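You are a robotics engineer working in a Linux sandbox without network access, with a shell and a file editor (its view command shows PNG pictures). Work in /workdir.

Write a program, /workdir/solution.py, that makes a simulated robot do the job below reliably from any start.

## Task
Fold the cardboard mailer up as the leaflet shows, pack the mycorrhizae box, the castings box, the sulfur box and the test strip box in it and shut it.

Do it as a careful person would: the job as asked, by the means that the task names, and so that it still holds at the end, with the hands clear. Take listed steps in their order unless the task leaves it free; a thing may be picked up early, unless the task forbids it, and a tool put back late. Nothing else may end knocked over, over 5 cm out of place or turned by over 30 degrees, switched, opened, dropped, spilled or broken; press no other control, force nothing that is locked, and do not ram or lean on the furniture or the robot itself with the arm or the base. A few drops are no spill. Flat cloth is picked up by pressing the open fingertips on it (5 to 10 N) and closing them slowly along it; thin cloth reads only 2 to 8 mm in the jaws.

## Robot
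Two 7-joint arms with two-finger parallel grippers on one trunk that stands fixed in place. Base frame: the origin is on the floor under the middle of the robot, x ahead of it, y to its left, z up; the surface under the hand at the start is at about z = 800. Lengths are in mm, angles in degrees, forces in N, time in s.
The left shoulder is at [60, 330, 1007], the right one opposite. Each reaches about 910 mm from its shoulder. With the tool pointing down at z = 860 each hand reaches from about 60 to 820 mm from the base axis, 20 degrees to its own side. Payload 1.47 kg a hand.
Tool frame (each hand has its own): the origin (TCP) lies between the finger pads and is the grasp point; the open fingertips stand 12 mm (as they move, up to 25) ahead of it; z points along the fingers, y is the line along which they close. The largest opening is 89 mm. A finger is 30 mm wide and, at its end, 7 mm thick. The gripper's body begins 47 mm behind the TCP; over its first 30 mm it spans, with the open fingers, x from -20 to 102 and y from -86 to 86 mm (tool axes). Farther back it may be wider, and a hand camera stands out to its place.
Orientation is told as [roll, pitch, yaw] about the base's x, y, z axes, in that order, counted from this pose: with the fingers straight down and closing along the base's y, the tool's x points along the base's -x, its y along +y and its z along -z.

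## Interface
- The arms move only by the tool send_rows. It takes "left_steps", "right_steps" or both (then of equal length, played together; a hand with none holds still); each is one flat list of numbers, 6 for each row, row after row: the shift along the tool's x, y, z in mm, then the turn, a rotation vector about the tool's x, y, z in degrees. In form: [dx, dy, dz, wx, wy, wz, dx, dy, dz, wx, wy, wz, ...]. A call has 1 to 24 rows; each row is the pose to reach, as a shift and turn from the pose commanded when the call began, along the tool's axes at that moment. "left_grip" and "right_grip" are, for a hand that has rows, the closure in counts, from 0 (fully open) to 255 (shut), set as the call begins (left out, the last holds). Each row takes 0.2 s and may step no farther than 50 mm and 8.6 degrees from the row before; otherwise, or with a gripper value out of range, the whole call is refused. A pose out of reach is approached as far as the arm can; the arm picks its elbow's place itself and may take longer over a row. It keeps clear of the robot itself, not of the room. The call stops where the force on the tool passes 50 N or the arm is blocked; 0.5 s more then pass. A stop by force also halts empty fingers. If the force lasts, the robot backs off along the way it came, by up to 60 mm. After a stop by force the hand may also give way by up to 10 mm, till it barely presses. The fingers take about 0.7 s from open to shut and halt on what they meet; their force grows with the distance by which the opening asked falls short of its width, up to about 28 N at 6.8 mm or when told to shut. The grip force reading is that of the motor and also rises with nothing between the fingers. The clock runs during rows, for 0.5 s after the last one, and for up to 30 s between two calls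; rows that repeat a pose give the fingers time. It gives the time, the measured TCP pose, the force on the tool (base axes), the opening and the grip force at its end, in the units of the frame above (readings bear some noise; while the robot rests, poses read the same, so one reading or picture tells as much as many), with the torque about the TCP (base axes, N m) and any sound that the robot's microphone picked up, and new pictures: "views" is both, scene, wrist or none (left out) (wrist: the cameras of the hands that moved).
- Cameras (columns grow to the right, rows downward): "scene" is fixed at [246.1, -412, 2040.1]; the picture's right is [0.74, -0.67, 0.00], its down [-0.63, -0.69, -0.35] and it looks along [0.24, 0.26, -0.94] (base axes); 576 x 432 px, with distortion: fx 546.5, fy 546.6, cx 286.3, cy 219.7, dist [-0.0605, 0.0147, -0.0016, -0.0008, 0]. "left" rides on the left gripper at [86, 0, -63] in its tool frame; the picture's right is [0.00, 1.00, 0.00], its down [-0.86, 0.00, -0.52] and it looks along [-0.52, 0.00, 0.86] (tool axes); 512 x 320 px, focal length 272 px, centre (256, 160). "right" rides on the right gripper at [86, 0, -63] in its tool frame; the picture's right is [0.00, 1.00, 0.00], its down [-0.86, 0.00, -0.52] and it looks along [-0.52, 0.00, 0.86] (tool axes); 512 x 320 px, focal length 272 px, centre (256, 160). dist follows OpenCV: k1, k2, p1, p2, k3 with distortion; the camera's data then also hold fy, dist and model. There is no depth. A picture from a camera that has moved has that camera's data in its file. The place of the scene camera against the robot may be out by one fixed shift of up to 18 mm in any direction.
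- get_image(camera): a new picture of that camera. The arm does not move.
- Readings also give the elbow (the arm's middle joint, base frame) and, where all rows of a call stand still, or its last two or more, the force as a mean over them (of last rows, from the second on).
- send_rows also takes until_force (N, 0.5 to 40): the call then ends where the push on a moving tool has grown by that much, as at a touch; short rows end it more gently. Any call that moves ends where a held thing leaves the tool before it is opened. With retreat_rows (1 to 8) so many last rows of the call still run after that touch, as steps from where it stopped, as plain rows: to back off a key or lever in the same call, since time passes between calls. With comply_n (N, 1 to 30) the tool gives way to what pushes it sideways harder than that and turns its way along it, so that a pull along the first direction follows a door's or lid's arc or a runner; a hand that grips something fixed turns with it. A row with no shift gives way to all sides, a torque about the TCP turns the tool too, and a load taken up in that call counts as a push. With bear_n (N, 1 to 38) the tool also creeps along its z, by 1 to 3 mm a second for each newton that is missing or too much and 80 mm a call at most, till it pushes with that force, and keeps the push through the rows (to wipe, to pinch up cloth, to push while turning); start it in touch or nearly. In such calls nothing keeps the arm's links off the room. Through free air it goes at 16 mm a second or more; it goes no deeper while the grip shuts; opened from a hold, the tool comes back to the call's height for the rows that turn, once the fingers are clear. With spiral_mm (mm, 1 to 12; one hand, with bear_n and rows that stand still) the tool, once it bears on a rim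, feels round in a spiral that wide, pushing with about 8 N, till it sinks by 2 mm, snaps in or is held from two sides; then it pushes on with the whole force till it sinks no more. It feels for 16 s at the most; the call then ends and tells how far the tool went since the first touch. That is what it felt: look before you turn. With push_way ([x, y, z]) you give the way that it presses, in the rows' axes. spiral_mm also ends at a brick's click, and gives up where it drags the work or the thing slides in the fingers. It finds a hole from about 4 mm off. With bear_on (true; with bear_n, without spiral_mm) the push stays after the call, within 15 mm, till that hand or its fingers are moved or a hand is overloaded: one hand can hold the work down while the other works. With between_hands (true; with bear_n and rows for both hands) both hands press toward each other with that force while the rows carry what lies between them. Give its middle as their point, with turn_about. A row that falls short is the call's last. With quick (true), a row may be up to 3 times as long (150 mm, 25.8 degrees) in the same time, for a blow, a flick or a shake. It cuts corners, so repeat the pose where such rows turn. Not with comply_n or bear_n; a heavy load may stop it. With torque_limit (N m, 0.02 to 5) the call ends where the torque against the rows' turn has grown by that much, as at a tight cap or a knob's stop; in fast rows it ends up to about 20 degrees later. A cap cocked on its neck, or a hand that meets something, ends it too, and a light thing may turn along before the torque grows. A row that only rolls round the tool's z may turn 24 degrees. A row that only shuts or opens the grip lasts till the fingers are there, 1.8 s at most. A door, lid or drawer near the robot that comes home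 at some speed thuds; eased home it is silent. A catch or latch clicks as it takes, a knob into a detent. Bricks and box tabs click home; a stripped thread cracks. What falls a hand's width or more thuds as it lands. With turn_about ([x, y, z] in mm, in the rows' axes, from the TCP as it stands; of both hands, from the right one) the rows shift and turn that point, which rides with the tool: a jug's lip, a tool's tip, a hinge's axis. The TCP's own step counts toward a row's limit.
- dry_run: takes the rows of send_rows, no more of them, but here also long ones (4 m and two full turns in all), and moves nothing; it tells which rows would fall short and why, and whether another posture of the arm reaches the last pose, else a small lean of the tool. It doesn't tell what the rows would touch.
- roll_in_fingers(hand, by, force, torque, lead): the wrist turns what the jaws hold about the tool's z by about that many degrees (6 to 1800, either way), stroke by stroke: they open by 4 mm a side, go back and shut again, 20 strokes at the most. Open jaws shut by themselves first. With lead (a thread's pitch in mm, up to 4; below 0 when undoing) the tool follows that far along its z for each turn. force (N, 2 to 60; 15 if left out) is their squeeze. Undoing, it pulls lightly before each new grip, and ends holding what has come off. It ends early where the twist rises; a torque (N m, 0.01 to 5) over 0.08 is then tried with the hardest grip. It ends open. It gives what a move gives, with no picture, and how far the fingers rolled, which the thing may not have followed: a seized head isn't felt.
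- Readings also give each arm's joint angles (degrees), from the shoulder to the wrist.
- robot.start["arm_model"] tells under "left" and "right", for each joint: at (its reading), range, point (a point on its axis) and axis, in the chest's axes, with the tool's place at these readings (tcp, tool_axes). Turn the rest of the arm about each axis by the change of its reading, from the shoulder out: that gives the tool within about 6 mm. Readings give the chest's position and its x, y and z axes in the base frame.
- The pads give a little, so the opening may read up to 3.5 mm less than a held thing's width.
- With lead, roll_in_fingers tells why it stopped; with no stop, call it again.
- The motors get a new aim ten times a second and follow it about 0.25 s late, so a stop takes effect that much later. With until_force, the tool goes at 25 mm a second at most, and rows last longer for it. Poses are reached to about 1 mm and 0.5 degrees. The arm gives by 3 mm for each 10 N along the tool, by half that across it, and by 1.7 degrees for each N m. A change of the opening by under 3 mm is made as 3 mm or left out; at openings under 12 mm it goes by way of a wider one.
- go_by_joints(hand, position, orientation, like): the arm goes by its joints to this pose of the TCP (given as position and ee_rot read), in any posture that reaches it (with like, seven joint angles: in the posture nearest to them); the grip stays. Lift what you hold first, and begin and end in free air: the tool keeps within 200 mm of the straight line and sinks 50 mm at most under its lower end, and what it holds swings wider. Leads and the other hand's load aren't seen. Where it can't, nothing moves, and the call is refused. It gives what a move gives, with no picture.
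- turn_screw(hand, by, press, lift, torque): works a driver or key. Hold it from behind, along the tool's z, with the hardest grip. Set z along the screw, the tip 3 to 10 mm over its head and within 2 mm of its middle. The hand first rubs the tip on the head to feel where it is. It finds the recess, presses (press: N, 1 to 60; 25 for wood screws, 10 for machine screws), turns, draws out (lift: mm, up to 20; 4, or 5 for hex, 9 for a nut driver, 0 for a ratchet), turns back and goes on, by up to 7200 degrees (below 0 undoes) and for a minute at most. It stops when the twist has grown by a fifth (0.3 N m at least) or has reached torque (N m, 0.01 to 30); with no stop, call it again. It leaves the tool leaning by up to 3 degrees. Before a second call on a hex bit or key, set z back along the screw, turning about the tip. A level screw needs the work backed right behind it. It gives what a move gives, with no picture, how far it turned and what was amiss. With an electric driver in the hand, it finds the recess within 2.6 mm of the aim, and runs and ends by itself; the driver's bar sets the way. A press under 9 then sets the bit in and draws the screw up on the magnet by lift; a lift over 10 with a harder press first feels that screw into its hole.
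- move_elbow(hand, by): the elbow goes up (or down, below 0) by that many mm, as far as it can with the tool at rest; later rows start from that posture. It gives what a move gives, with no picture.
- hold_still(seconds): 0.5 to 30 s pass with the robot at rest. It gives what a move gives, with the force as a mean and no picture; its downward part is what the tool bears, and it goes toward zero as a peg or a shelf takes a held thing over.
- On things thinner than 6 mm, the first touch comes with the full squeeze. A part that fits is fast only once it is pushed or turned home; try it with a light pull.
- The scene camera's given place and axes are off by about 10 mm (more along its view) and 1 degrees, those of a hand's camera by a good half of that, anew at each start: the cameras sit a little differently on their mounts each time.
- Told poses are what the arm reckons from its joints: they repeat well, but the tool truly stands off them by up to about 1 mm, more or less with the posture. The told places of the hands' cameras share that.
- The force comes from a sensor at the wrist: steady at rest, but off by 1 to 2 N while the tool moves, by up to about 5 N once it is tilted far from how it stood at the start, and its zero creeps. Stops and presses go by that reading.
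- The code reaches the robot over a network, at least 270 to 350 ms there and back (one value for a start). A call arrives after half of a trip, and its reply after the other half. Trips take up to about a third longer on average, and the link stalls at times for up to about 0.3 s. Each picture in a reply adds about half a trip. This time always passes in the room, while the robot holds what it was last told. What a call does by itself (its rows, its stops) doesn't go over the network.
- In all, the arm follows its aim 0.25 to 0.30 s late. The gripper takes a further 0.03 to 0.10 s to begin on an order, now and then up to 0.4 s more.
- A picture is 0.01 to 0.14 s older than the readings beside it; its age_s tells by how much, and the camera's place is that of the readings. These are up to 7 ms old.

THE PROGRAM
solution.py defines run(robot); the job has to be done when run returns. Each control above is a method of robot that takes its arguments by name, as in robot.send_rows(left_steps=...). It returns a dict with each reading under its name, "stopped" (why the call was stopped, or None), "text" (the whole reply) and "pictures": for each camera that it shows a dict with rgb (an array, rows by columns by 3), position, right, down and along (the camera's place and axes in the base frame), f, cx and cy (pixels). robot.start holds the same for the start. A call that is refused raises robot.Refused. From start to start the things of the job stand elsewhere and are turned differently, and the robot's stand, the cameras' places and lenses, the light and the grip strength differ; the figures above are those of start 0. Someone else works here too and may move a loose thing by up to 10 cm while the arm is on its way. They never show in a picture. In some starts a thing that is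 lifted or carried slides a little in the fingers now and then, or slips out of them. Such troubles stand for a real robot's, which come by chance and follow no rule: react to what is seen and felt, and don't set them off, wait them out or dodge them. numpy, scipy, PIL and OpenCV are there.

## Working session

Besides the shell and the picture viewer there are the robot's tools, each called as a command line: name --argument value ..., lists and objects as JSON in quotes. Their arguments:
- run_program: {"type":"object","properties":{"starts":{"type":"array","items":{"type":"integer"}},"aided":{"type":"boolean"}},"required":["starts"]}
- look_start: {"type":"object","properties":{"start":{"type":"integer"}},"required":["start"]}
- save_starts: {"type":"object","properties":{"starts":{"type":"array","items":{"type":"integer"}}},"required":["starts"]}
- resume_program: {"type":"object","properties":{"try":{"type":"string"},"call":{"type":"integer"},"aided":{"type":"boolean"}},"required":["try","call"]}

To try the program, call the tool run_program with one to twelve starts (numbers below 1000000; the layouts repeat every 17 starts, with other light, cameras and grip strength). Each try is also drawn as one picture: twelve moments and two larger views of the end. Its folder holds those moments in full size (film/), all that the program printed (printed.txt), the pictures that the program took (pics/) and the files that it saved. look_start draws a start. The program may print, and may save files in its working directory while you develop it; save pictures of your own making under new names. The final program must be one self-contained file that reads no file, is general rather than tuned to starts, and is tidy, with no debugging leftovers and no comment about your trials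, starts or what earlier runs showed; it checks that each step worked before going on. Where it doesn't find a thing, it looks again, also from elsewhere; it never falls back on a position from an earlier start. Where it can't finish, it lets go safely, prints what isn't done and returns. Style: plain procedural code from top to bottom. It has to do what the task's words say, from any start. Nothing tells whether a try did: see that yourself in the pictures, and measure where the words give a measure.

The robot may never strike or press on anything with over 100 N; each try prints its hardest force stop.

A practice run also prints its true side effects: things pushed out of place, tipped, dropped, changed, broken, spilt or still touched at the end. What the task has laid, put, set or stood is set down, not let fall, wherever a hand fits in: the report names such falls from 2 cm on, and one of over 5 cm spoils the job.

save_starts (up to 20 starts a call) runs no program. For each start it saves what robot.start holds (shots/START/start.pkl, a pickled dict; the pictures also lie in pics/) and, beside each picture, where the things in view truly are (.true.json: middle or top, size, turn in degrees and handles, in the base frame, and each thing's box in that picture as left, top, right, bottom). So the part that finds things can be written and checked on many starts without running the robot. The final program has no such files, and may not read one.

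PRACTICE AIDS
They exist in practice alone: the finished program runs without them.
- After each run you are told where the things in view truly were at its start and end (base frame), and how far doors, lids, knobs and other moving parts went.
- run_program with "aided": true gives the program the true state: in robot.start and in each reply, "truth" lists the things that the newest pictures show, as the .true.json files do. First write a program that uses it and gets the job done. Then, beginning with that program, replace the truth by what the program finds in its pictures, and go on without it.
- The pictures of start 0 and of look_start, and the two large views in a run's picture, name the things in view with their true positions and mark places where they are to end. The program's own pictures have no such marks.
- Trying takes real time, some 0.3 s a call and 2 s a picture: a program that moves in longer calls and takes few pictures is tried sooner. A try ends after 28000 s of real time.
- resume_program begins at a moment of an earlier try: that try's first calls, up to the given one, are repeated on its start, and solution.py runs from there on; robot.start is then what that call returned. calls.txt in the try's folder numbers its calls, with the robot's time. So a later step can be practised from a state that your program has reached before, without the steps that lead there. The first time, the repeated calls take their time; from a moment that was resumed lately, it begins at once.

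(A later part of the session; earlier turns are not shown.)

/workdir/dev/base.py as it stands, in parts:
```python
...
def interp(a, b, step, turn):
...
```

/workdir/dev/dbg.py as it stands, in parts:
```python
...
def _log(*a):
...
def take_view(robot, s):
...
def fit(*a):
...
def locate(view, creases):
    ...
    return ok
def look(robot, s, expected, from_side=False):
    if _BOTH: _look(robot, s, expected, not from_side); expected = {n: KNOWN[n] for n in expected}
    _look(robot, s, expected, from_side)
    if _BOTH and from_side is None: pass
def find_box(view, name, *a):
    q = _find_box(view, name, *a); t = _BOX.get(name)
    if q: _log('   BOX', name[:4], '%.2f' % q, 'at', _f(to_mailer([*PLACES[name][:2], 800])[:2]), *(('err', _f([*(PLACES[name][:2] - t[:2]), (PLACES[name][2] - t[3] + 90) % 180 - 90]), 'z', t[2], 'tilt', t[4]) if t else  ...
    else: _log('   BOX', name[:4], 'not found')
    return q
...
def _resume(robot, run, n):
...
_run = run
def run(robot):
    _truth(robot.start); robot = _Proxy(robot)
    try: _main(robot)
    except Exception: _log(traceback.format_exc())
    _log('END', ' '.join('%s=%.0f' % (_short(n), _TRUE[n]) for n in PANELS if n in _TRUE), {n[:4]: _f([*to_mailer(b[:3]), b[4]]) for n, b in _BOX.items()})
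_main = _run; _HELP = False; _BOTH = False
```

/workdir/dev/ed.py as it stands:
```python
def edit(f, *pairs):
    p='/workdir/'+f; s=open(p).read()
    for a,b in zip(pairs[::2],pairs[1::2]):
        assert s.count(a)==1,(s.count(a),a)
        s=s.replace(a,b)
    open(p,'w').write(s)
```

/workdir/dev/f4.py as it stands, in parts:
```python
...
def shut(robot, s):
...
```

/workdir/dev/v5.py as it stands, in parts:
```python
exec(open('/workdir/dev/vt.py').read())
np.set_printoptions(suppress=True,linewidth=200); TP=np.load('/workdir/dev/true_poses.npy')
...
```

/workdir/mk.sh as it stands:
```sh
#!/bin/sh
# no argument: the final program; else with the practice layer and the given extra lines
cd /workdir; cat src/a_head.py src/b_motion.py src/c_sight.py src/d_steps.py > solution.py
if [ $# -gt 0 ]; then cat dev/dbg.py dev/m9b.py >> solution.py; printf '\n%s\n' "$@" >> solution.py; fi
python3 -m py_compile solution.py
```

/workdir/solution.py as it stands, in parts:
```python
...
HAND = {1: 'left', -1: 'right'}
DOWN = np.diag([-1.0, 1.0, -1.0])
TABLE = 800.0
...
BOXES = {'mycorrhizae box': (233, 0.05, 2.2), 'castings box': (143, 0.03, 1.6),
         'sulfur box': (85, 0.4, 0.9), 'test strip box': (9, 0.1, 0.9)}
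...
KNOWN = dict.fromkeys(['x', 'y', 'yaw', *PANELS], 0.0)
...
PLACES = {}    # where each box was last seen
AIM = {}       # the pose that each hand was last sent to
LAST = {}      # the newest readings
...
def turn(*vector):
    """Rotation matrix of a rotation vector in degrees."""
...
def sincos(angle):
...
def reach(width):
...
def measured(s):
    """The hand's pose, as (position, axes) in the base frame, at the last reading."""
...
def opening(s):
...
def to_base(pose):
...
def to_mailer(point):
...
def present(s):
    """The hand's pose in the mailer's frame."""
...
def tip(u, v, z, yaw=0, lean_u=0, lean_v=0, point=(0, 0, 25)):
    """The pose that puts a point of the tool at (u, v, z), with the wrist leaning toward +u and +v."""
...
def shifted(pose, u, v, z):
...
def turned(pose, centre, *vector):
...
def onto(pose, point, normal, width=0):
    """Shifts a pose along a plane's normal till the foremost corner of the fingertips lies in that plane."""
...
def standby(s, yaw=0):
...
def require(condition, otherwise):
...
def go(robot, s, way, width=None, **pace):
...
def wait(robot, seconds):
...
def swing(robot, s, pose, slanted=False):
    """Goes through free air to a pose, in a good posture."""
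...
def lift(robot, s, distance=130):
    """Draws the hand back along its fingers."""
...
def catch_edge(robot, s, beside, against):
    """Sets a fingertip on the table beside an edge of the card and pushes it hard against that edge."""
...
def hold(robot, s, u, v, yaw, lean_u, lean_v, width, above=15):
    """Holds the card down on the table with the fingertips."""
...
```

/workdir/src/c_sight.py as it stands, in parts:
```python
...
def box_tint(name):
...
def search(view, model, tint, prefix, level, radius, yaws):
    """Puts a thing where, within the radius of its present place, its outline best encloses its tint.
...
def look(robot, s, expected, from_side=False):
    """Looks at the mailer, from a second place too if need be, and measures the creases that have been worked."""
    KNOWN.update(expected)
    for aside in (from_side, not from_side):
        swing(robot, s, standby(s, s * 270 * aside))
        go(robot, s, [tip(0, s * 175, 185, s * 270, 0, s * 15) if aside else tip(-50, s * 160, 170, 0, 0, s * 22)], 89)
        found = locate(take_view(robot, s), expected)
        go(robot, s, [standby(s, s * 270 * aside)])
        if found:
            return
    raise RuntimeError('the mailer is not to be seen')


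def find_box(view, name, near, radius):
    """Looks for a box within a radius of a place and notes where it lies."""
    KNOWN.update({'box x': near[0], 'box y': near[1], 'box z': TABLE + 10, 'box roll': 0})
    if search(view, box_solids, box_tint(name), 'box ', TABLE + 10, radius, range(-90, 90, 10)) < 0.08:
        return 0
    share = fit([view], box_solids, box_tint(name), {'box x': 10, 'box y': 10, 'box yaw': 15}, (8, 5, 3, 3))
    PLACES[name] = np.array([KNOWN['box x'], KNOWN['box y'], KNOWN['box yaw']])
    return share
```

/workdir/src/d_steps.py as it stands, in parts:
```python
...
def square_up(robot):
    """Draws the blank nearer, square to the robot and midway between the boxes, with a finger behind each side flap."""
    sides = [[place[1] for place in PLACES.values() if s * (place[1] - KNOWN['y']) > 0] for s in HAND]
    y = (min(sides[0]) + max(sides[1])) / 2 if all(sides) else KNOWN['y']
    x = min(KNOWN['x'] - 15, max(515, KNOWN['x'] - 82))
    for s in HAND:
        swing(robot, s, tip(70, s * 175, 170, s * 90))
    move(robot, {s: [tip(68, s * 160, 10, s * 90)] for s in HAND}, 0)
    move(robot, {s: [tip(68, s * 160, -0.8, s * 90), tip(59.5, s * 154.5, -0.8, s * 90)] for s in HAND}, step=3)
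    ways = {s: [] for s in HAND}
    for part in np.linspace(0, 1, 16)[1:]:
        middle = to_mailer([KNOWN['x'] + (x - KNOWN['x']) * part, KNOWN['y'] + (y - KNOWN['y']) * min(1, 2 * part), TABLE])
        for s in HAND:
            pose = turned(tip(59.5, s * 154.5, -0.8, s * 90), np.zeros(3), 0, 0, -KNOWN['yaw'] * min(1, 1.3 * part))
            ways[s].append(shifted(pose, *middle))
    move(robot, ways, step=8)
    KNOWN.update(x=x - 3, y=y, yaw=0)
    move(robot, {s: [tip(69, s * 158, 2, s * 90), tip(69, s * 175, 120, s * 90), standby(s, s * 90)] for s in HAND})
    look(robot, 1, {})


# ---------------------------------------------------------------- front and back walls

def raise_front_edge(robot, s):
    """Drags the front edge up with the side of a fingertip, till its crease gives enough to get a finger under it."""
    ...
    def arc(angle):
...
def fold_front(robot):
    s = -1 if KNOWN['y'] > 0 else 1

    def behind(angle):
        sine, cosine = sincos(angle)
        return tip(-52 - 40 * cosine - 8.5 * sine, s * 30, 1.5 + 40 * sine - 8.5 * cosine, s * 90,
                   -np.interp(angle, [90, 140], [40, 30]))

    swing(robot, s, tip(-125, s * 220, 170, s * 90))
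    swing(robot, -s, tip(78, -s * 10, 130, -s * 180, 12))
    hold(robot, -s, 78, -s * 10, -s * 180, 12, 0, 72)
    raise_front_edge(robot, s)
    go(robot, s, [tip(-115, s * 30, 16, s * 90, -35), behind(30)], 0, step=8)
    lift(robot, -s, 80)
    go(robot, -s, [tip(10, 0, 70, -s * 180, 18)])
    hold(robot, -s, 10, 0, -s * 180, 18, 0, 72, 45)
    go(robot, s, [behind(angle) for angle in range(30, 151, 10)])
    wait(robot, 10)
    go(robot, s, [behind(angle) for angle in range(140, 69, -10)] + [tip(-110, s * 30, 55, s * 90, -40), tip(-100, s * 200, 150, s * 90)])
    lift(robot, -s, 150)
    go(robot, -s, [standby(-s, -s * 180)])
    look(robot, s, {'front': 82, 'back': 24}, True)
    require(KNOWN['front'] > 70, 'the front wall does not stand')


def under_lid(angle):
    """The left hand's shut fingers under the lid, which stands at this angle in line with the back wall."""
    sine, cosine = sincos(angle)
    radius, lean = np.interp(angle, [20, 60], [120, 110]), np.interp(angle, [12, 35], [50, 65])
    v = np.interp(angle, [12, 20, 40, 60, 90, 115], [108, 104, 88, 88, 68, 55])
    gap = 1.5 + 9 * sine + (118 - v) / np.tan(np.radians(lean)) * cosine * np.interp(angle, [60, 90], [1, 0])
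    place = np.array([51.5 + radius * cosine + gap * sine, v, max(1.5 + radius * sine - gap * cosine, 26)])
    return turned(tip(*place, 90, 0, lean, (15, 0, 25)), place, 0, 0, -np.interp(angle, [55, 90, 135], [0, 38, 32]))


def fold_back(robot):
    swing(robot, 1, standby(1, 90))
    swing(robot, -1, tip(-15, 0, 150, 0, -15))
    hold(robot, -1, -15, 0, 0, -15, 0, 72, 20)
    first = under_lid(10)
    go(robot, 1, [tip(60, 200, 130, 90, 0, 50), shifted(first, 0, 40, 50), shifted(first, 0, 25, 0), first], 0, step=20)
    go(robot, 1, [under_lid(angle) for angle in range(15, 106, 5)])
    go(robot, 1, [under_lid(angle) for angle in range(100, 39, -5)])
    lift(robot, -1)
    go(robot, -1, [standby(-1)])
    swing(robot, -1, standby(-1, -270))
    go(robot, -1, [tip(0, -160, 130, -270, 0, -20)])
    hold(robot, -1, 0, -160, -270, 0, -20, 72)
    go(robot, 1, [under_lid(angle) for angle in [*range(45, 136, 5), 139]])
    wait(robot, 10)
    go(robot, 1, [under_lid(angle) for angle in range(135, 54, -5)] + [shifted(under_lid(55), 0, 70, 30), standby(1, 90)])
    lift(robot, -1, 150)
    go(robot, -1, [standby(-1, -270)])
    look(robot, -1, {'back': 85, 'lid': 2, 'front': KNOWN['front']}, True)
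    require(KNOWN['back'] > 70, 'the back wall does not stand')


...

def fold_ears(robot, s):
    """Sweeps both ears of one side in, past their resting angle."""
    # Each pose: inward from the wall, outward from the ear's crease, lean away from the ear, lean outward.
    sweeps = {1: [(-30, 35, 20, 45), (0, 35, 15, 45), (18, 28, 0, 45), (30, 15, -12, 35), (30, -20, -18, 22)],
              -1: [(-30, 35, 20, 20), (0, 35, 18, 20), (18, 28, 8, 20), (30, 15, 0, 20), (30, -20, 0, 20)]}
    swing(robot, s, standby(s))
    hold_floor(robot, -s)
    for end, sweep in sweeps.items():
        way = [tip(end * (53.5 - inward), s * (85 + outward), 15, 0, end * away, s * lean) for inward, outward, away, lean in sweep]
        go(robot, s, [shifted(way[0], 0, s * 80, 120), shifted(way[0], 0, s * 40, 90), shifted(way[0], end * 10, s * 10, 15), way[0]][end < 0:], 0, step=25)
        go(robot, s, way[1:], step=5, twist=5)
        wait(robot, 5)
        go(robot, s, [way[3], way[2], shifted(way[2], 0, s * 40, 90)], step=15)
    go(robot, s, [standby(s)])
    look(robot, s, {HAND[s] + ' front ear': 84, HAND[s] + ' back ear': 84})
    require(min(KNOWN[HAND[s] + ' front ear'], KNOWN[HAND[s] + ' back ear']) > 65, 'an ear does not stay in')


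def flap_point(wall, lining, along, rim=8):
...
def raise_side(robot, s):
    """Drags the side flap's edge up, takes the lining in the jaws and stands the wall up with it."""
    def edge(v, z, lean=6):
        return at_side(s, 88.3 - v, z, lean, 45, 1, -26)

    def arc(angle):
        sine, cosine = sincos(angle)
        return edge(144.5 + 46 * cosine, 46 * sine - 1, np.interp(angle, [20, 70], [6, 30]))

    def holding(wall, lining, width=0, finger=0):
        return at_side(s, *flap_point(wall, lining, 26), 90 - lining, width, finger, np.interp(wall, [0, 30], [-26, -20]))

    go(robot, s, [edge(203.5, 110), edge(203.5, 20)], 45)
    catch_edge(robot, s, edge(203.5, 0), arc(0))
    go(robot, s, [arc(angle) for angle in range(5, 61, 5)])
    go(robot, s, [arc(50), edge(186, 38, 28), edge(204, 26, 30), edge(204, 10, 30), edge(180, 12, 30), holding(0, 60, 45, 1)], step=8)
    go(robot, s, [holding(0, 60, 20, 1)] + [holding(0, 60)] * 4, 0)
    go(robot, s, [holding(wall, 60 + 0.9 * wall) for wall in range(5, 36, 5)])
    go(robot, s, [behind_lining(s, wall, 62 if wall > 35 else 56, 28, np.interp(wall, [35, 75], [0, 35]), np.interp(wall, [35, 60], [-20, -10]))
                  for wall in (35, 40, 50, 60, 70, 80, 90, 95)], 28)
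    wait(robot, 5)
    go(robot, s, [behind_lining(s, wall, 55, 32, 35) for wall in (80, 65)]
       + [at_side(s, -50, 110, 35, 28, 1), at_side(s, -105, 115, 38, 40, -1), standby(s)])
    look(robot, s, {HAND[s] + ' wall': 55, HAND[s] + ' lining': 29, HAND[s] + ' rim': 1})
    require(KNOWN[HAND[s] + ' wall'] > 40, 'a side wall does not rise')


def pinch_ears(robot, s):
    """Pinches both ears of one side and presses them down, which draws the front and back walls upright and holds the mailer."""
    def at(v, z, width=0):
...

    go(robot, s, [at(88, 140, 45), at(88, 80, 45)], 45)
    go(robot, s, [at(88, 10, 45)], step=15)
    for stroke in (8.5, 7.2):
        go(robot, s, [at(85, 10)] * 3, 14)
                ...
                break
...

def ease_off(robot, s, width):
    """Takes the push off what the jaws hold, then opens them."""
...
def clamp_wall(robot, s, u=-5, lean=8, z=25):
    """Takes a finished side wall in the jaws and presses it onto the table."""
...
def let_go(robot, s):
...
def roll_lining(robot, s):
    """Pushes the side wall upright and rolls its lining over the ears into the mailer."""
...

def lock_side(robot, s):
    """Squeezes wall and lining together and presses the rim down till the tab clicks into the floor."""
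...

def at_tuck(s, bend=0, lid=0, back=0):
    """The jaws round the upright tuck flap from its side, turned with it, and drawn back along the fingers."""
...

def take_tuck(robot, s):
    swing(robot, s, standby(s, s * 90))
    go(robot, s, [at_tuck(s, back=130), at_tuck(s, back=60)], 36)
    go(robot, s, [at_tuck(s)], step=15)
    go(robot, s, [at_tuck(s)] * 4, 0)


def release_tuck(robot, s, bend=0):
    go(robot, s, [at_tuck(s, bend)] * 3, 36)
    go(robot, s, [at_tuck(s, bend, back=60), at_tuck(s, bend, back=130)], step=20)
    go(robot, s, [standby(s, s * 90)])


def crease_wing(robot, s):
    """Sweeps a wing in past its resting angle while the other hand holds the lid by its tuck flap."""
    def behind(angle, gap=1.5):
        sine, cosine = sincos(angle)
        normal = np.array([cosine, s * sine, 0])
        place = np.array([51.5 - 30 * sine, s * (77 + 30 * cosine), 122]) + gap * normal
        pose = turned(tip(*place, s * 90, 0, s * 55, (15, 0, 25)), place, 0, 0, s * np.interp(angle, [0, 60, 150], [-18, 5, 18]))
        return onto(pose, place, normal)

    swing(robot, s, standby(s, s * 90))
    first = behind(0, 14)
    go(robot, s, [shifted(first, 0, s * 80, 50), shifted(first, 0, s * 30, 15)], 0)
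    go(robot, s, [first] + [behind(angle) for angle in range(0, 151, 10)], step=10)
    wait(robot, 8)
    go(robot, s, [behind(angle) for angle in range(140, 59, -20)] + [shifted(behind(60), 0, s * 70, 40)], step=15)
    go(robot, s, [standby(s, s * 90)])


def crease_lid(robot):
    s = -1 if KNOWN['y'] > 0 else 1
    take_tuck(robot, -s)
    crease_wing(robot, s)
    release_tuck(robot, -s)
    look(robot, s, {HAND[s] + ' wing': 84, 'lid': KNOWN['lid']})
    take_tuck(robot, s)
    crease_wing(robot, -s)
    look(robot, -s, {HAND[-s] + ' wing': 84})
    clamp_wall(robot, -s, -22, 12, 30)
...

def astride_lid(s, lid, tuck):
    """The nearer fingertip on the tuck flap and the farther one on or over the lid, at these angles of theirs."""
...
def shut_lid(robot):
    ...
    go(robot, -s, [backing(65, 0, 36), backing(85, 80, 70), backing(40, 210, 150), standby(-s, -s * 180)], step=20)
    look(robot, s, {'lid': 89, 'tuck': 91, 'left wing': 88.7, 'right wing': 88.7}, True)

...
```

```bash
cd /workdir && cat > /tmp/e2.py <<'EOF'
import sys; sys.path.insert(0, '/workdir/dev')
from ed import edit
s = open('/workdir/src/d_steps.py').read()
def between(a, b):
    i = s.index(a); j = s.index(b, i) if b else len(s)
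    return s[i:j]
edit('src/d_steps.py',
'''    look(robot, 1, {})

''', '''    look(robot, 1, {})
    require(abs(KNOWN['yaw']) < 10, 'the blank does not lie square')

''',
between("    swing(robot, s, tip(-125, s * 220", "def under_lid"),
'''    swing(robot, s, tip(-125, s * 220, 170, s * 90))
    swing(robot, -s, tip(78, -s * 10, 130, -s * 180, 12))
    if KNOWN['front'] < 30:
        hold(robot, -s, 78, -s * 10, -s * 180, 12, 0, 72)
    if KNOWN['back'] < 15:
        raise_front_edge(robot, s)
    else:
        go(robot, s, [tip(-125, s * 30, 65, s * 90, -35)], 0)
    go(robot, s, [tip(-115, s * 30, 16, s * 90, -35), behind(30)], 0, step=8)
    lift(robot, -s, 80)
    go(robot, -s, [tip(0, 0, 75, -s * 180, 20)])
    hold(robot, -s, 0, 0, -s * 180, 20, 0, 72, 45)
    go(robot, s, [behind(angle) for angle in range(30, 151, 5)])
    wait(robot, 10)
    go(robot, s, [behind(angle) for angle in range(140, 69, -10)] + [tip(-110, s * 30, 55, s * 90, -40), tip(-100, s * 200, 150, s * 90)])
    lift(robot, -s, 150)
    go(robot, -s, [standby(-s, -s * 180)])
    look(robot, s, {'front': 82, 'back': 24})
    require(KNOWN['front'] > 70, 'the front wall does not stand')


''',
"""'front': KNOWN['front']}, True)""", """'front': KNOWN['front']})""",
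'''    go(robot, s, [standby(s)])
    look(robot, s, {HAND[s] + ' front ear': 84, HAND[s] + ' back ear': 84})
''', '''    go(robot, s, [standby(s)])
    leave_floor(robot, -s)
    look(robot, s, {HAND[s] + ' front ear': 84, HAND[s] + ' back ear': 84})
''',
'''def fold_ears(robot, s):''', '''def leave_floor(robot, s):
    lift(robot, s, 150)
    go(robot, s, [standby(s)])


def fold_ears(robot, s):''',
'''    go(robot, s, [edge(203.5, 110), edge(203.5, 20)], 45)
    catch_edge(robot, s, edge(203.5, 0), arc(0))
    go(robot, s, [arc(angle) for angle in range(5, 61, 5)])
    go(robot, s, [arc(50), edge(186, 38, 28), edge(204, 26, 30), edge(204, 10, 30), edge(180, 12, 30), holding(0, 60, 45, 1)], step=8)
''', '''    if KNOWN[HAND[s] + ' wall'] > 40:
        return
    (hold_floor if s < 0 else clamp_wall)(robot, -s)
    go(robot, s, [edge(203.5, 110), edge(203.5, 45)], 45)
    if KNOWN[HAND[s] + ' lining'] < 15:
        catch_edge(robot, s, edge(203.5, 0), arc(0))
        go(robot, s, [arc(angle) for angle in range(5, 61, 5)])
        go(robot, s, [arc(50), edge(186, 38, 28)], step=8)
    go(robot, s, [edge(204, 26, 30), edge(204, 10, 30), edge(180, 12, 30), holding(0, 60, 45, 1)], step=8)
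''',
'''    look(robot, s, {HAND[s] + ' wall': 55, HAND[s] + ' lining': 29, HAND[s] + ' rim': 1})
''', '''    (leave_floor if s < 0 else let_go)(robot, -s)
    look(robot, s, {HAND[s] + ' wall': 55, HAND[s] + ' lining': 29})
''',
'''    go(robot, s, [at(88, 140, 45), at(88, 80, 45)], 45)
''', '''    go(robot, s, [shifted(at(88, 140, 45), -30, 0, 0), at(88, 80, 45)], 45)
''',
'''    go(robot, s, [standby(s)])


def slanted_at''', '''    go(robot, s, [standby(s)])
    KNOWN[HAND[s] + ' rim'] = 55


def slanted_at''',
between("def lock_side(", "def at_tuck("),
'''def press_tab_home(robot, s):
    """Squeezes the lining against the wall, which brings its tab over the slot, and presses the rim with the palm."""
    clear, astride = slanted_at(s, -70, 150, 10, u=-10), slanted_at(s, -1.5, 12, 0, 10)
    swing(robot, s, clear, True)
    go(robot, s, [slanted_at(s, -85, 90, 30), slanted_at(s, -52, 34, 30)], 30, step=15)
    go(robot, s, [slanted_at(s, -47 * cosine - 1.5 * sine, 1.5 + 47 * sine - 1.5 * cosine, 30)
                  for sine, cosine in map(sincos, range(40, 91, 10))], step=5)
    go(robot, s, [slanted_at(s, -1.5, 45, 0), slanted_at(s, -1.5, 18, 0)], step=3, twist=5)
    heard = go(robot, s, [slanted_at(s, -1.5, z, 0, width) for z, width in ((17, 22), (16, 14), (14, 12))] + [astride], 12)
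    for _ in range(5):
        heard += go(robot, s, [astride] * 4, 0)
        heard += go(robot, s, [astride] * 3, 15)
        if 'click' in heard:
            break
        heard += go(robot, s, [shifted(astride, 0, 0, -24)], step=1.5, until_force=30)
        heard += go(robot, s, [astride])
    go(robot, s, [astride] * 3, 24)
    go(robot, s, [slanted_at(s, -1.5, 70, 0, 10), clear])
    swing(robot, s, standby(s))
    return 'click' in heard


def lock_side(robot, s):
    """Rolls a side wall over its ears and locks it, while the other hand holds the opposite side."""
    side = HAND[s]
    (pinch_ears if s < 0 else clamp_wall)(robot, -s)
    if KNOWN[side + ' rim'] < 30:
        roll_lining(robot, s)
    clicked = press_tab_home(robot, s)
    let_go(robot, -s)
    KNOWN.update({side + ' front ear': 89.4, side + ' back ear': 89.4, side + ' rim': 85, side + ' lining': 94})
    look(robot, s, {side + ' wall': 89.5, 'front': 89.4, 'back': 89.4})
    require(KNOWN[side + ' wall'] > (75 if clicked else 84), 'the wall springs open')


# ---------------------------------------------------------------- packing

def box_at(name):
    return to_mailer([*PLACES[name][:2], TABLE])[:2]


def lies_inside(robot, s, name):
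    """Looks into the mailer for a box."""
    go(robot, s, [standby(s), tip(-15, s * 20, 150)], 89)
    view = take_view(robot, s)
    go(robot, s, [standby(s)])
    locate(view, {})
    return find_box(view, name, (KNOWN['x'], KNOWN['y']), 70) > 0.2 and np.all(np.abs(box_at(name)) < [42, 72])


def seek_box(robot, name):
    """Looks for a box on both sides of the mailer and in it. Returns the side that it is on, or 0 for inside."""
    first = 1 if name not in PLACES or box_at(name)[1] > 0 else -1
    for u, v, z in ((-110, 230, 170), (-190, 150, 230)):
        for s in (first, -first):
            go(robot, s, [tip(u, s * v, z)], 89)
            found = find_box(take_view(robot, s), name, to_base(tip(-20, s * 220, 0))[0], 230) > 0.3
            go(robot, s, [standby(s)])
            if found and np.any(np.abs(box_at(name)) > [55, 90]):
                return 1 if box_at(name)[1] > 0 else -1
            if lies_inside(robot, s, name):
                return 0
    raise RuntimeError('it is not to be seen')


def holding_box(u, v, z, yaw, lean):
    """The fingertips round a box's ends, their lowest corner z above the table, the wrist leaning toward the camera."""
    axes = turn(0, 0, yaw) @ turn(0, -lean, 0) @ DOWN
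    return np.array([u, v, z + 15 * sincos(lean)[0]]) - axes[:, 2] * reach(62), axes


def pick_box(robot, s, name, lean):
    """Takes a box by its ends and brings it to the side of the mailer."""
    heading = (s * (PLACES[name][2] - KNOWN['yaw']) + 90) % 180
    if heading < 120 and s * box_at(name)[1] - 135 * sincos(heading)[0] < 110:
        heading += 180

    def over(z):
        change = (s * (PLACES[name][2] - KNOWN['yaw']) - heading) % 180 - 90
        return holding_box(*box_at(name), z, s * (heading + change), lean)

    def beside(z):
        return [holding_box(-80, s * 260, z, s * heading * part, lean) for part in (0, 0.5, 1)]

    go(robot, s, beside(130) + [over(110)], 89)
    for z, radius in ((60, 130), (35, 30)):
        before = box_at(name)
        require(find_box(take_view(robot, s), name, PLACES[name], radius) > 0.3, 'it is not where it was')
        require(np.linalg.norm(box_at(name) - before) < 25, 'it has been moved')
        go(robot, s, [over(z)], 89 if z > 40 else 76)
    go(robot, s, [over(8)], step=5, until_force=8)
    require(not LAST['stopped'], 'the fingers come down on something')
    go(robot, s, [over(8)] * 4, 57)
    require(opening(s) > 59, 'the jaws shut on nothing')
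    go(robot, s, [over(40)] + beside(40)[::-1], step=25)
    require(opening(s) > 59, 'it has slipped out of the jaws')


def pack_box(robot, name):
    s = seek_box(robot, name)
    if s == 0:
        return
    slots = [(u, side * 33, lean) for side in (s, -s) for u, lean in ((28, 20), (-17, 6))]
    u, v, lean = next((slot for slot in slots if all(np.any(np.abs(box_at(other) - slot[:2]) > [30, 50])
                                                     for other in PLACES if other != name)), slots[1])

    def at(u, v, z):
        return holding_box(u, v, z, 0, lean)

    pick_box(robot, s, name, lean)
    go(robot, s, [at(-50, s * 160, 80), at(min(u, 15), 0.75 * v, 80)], step=25)
    require(opening(s) > 59, 'it has slipped out of the jaws')
    go(robot, s, [at(min(u, 20), 0.8 * v, 42), at(u, v, 34), at(u, v, 24)], step=5, until_force=10)
    ease_off(robot, s, 67)
    go(robot, s, [shifted(present(s), *offset) for offset in ((0, -0.06 * v, 8), (0, -0.25 * v, 21), (-15, -0.25 * v, 90))], step=15)
    require(lies_inside(robot, s, name), 'it is not in the mailer')


# ---------------------------------------------------------------- the lid

''',
between("def take_tuck(", "def astride_lid("),
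'''def take_tuck(robot, s):
    bend = KNOWN['tuck']
    swing(robot, s, standby(s, s * 90))
    go(robot, s, [at_tuck(s, bend, back=130), at_tuck(s, bend, back=60)], 36)
    go(robot, s, [at_tuck(s, bend)], step=15)
    go(robot, s, [at_tuck(s, bend)] * 4, 0)
    require(opening(s) > 1, 'the jaws miss the tuck flap')


def release_tuck(robot, s, bend):
    go(robot, s, [at_tuck(s, bend)] * 3, 36)
    go(robot, s, [at_tuck(s, bend, back=60), at_tuck(s, bend, back=130)], step=20)
    go(robot, s, [standby(s, s * 90)])


def crease_wing(robot, s):
    """Sweeps a wing in past its resting angle while the other hand holds the lid by its tuck flap."""
    def behind(angle, gap=1.5):
        sine, cosine = sincos(angle)
        normal = np.array([cosine, s * sine, 0])
        place = np.array([51.5 - 30 * sine, s * (77 + 30 * cosine), 122]) + gap * normal
        pose = turned(tip(*place, s * 90, 0, s * 55, (15, 0, 25)), place, 0, 0, s * np.interp(angle, [0, 60, 150], [-18, 5, 18]))
        return onto(pose, place, normal)

    swing(robot, s, standby(s, s * 90))
    take_tuck(robot, -s)
    first = behind(0, 14)
    go(robot, s, [shifted(first, 0, s * 80, 50), shifted(first, 0, s * 30, 15)], 0)
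    go(robot, s, [first] + [behind(angle) for angle in range(0, 151, 10)], step=10)
    wait(robot, 8)
    go(robot, s, [behind(angle) for angle in range(140, 59, -20)] + [shifted(behind(60), 0, s * 70, 40)], step=15)
    go(robot, s, [standby(s, s * 90)])
    release_tuck(robot, -s, KNOWN['tuck'])
    look(robot, s, {HAND[s] + ' wing': 84, 'lid': KNOWN['lid']})
    require(KNOWN[HAND[s] + ' wing'] > 70, 'the wing does not stay in')


def crease_tuck(robot):
    s = -1 if KNOWN['y'] > 0 else 1
    take_tuck(robot, s)
    clamp_wall(robot, -s, -22, 12, 30)
    go(robot, s, [at_tuck(s, bend, -bend / 9) for bend in np.linspace(KNOWN['tuck'], 96, 13)])
    wait(robot, 8)
    go(robot, s, [at_tuck(s, bend) for bend in (90, 80, 70, 60)])
    release_tuck(robot, s, 60)
    let_go(robot, -s)
    look(robot, s, {'tuck': 55, 'lid': 1})
    require(KNOWN['tuck'] > 42, 'the tuck flap does not stay bent')


''',
between("    look(robot, s, {'lid': 89, 'tuck': 91", None),
'''    KNOWN.update({'tuck': 91, 'left wing': 88.7, 'right wing': 88.7})
    look(robot, s, {'lid': 89})
    require(KNOWN['lid'] > 83, 'the lid does not stay shut')


# ---------------------------------------------------------------- the job

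def withdraw(robot):
    """Frees what the jaws hold and draws both hands clear of the mailer, the higher one first."""
    for s in sorted(HAND, key=lambda s: -measured(s)[0][2]):
        try:
            ease_off(robot, s, min(opening(s) + 14, 89))
            if present(s)[0][2] < 120 or s * present(s)[0][1] < 180:
                lift(robot, s, 110)
            position, axes = present(s)
            go(robot, s, [(np.array([position[0], s * 260, max(position[2], 170)]), axes), (standby(s)[0] + [-30, s * 50, 0], axes)])
            swing(robot, s, standby(s))
        except (RuntimeError, robot.Refused) as trouble:
            print(f'The {HAND[s]} hand is not clear: {trouble}')


def carry_out(robot, words, creases, step, *arguments):
    """Does a step; where it fails, lets go, looks how its creases stand and tries again."""
    for again in range(4):
        try:
            if again and creases:
                look(robot, -1 if 'right' in creases[0] else 1, {name: KNOWN[name] for name in creases})
            step(robot, *arguments)
            return True
        except (RuntimeError, robot.Refused) as trouble:
            print(f'Could not {words}: {trouble}')
            withdraw(robot)
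    return False


def run(robot):
    LAST.update(robot.start)
    AIM.update({s: measured(s) for s in HAND})
    steps = [('find the mailer', [], survey),
             ('square up the blank', ['front'], square_up),
             ('raise the front wall', ['front', 'back'], fold_front),
             ('raise the back wall', ['back'], fold_back)]
    steps += [(f'turn in the {side} ears', [side + ' front ear', side + ' back ear'], fold_ears, s) for s, side in HAND.items()]
    for s, side in reversed(HAND.items()):
        steps += [(f'raise the {side} wall', [side + ' wall', side + ' lining'], raise_side, s),
                  (f'lock the {side} wall', [side + ' wall', side + ' lining'], lock_side, s)]
    steps += [(f'pack the {name}', [], pack_box, name) for name in BOXES]
    steps += [(f'fold the {side} wing', [side + ' wing', 'lid'], crease_wing, s) for s, side in HAND.items()]
    steps += [('fold the tuck flap', ['tuck', 'lid'], crease_tuck), ('shut the lid', ['lid', 'tuck'], shut_lid)]
    for number, step in enumerate(steps):
        if not carry_out(robot, *step):
            print('Not done:', '; '.join(words for words, *_ in steps[number:]))
            return
    print('The mailer is folded, packed and shut.')
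''')
edit('src/c_sight.py',
'''def look(robot, s, expected, from_side=False):''', '''def look(robot, s, expected):''',
'''    for aside in (from_side, not from_side):''', '''    for aside in (False, True):''',
between if False else '''    """Looks for a box within a radius of a place and notes where it lies."""
    KNOWN.update({'box x': near[0], 'box y': near[1], 'box z': TABLE + 10, 'box roll': 0})
    if search(view, box_solids, box_tint(name), 'box ', TABLE + 10, radius, range(-90, 90, 10)) < 0.08:
        return 0
    share = fit([view], box_solids, box_tint(name), {'box x': 10, 'box y': 10, 'box yaw': 15}, (8, 5, 3, 3))
    PLACES[name] = np.array([KNOWN['box x'], KNOWN['box y'], KNOWN['box yaw']])
    return share
''', '''    """Looks for a box, flat or on its side, within a radius of a place and notes where it lies.
    Returns the share of its outline that was found."""
    best = 0
    for roll, height in ((0, 10), (90, 19)):
        KNOWN.update({'box x': near[0], 'box y': near[1], 'box z': TABLE + height, 'box roll': roll})
        if search(view, box_solids, box_tint(name), 'box ', TABLE + height, radius, range(-90, 90, 10)) > 0.08:
            share = fit([view], box_solids, box_tint(name), {'box x': 10, 'box y': 10, 'box yaw': 15}, (8, 5, 3, 3))
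            if share > best + 0.15:
                best, PLACES[name] = share, np.array([KNOWN['box x'], KNOWN['box y'], KNOWN['box yaw']])
    return best
''')
d = open('/workdir/dev/dbg.py').read()
i = d.index('def look(robot'); j = d.index('def find_box')
d = d[:i] + '''_carry_out = carry_out
def carry_out(robot, words, *a):
    if _FROM[0] and _FROM[0] not in words: return True
    _FROM[0] = None; _log('==', words, 't=%.0f' % LAST['t'])
    ok = _carry_out(robot, words, *a)
    if _UPTO and _UPTO in words: raise SystemExit
    return ok
def print(*a): _log('!!', *a); sys.stdout.write(' '.join(map(str, a))[:200] + '\\n')
''' + d[j:]
d = d.replace("_main = _run; _HELP = False; _BOTH = False", """def _from(run_name, n, words):
    def main(robot):
        _resume(robot, run_name, n); _FROM[0] = words; keep = dict(AIM); _run(robot)
    return main
_main = _run; _HELP = False; _FROM = [None]; _UPTO = None""").replace("except Exception: _log(trace", "except SystemExit: pass\n    except Exception: _log(trace")
open('/workdir/dev/dbg.py', 'w').write(d)
EOF
python3 /tmp/e2.py && ./mk.sh '_HELP = True' && python3 -m pyflakes solution.py 2>/dev/null | head; grep -n "hold_floor\|def clamp_wall\|def let_go" src/d_steps.py
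```

```text
130:def hold_floor(robot, s):
147:    hold_floor(robot, -s)
192:    (hold_floor if s < 0 else clamp_wall)(robot, -s)
240:def clamp_wall(robot, s, u=-5, lean=8, z=25):
249:def let_go(robot, s):
```

```bash
cd /workdir && cat > /tmp/e3.py <<'EOF'
import sys; sys.path.insert(0, '/workdir/dev')
from ed import edit
edit('src/d_steps.py',
'''    go(robot, s, [slanted_at(s, -85, 90, 30), slanted_at(s, -52, 34, 30)], 30, step=15)
    go(robot, s, [slanted_at(s, -47 * cosine - 1.5 * sine, 1.5 + 47 * sine - 1.5 * cosine, 30)
                  for sine, cosine in map(sincos, range(40, 91, 10))], step=5)
''', '''    if KNOWN[HAND[s] + ' wall'] > 80:
        go(robot, s, [slanted_at(s, -9, 75, 0), slanted_at(s, -9, 48, 0)], 30, step=15)
    else:
        go(robot, s, [slanted_at(s, -85, 90, 30), slanted_at(s, -52, 34, 30)], 30, step=15)
        go(robot, s, [slanted_at(s, -47 * cosine - 1.5 * sine, 1.5 + 47 * sine - 1.5 * cosine, 30)
                      for sine, cosine in map(sincos, range(40, 91, 10))], step=5)
''')
EOF
python3 /tmp/e3.py && ./mk.sh '_HELP = False' && sed -n '/^_carry_out/,/^def find_box/p' solution.py | head -12
```

```text
_carry_out = carry_out
def carry_out(robot, words, *a):
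    if _FROM[0] and _FROM[0] not in words: return True
    _FROM[0] = None; _log('==', words, 't=%.0f' % LAST['t'])
    ok = _carry_out(robot, words, *a)
    if _UPTO and _UPTO in words: raise SystemExit
    return ok
def print(*a): _log('!!', *a); sys.stdout.write(' '.join(map(str, a))[:200] + '\n')
def find_box(view, name, *a):
```

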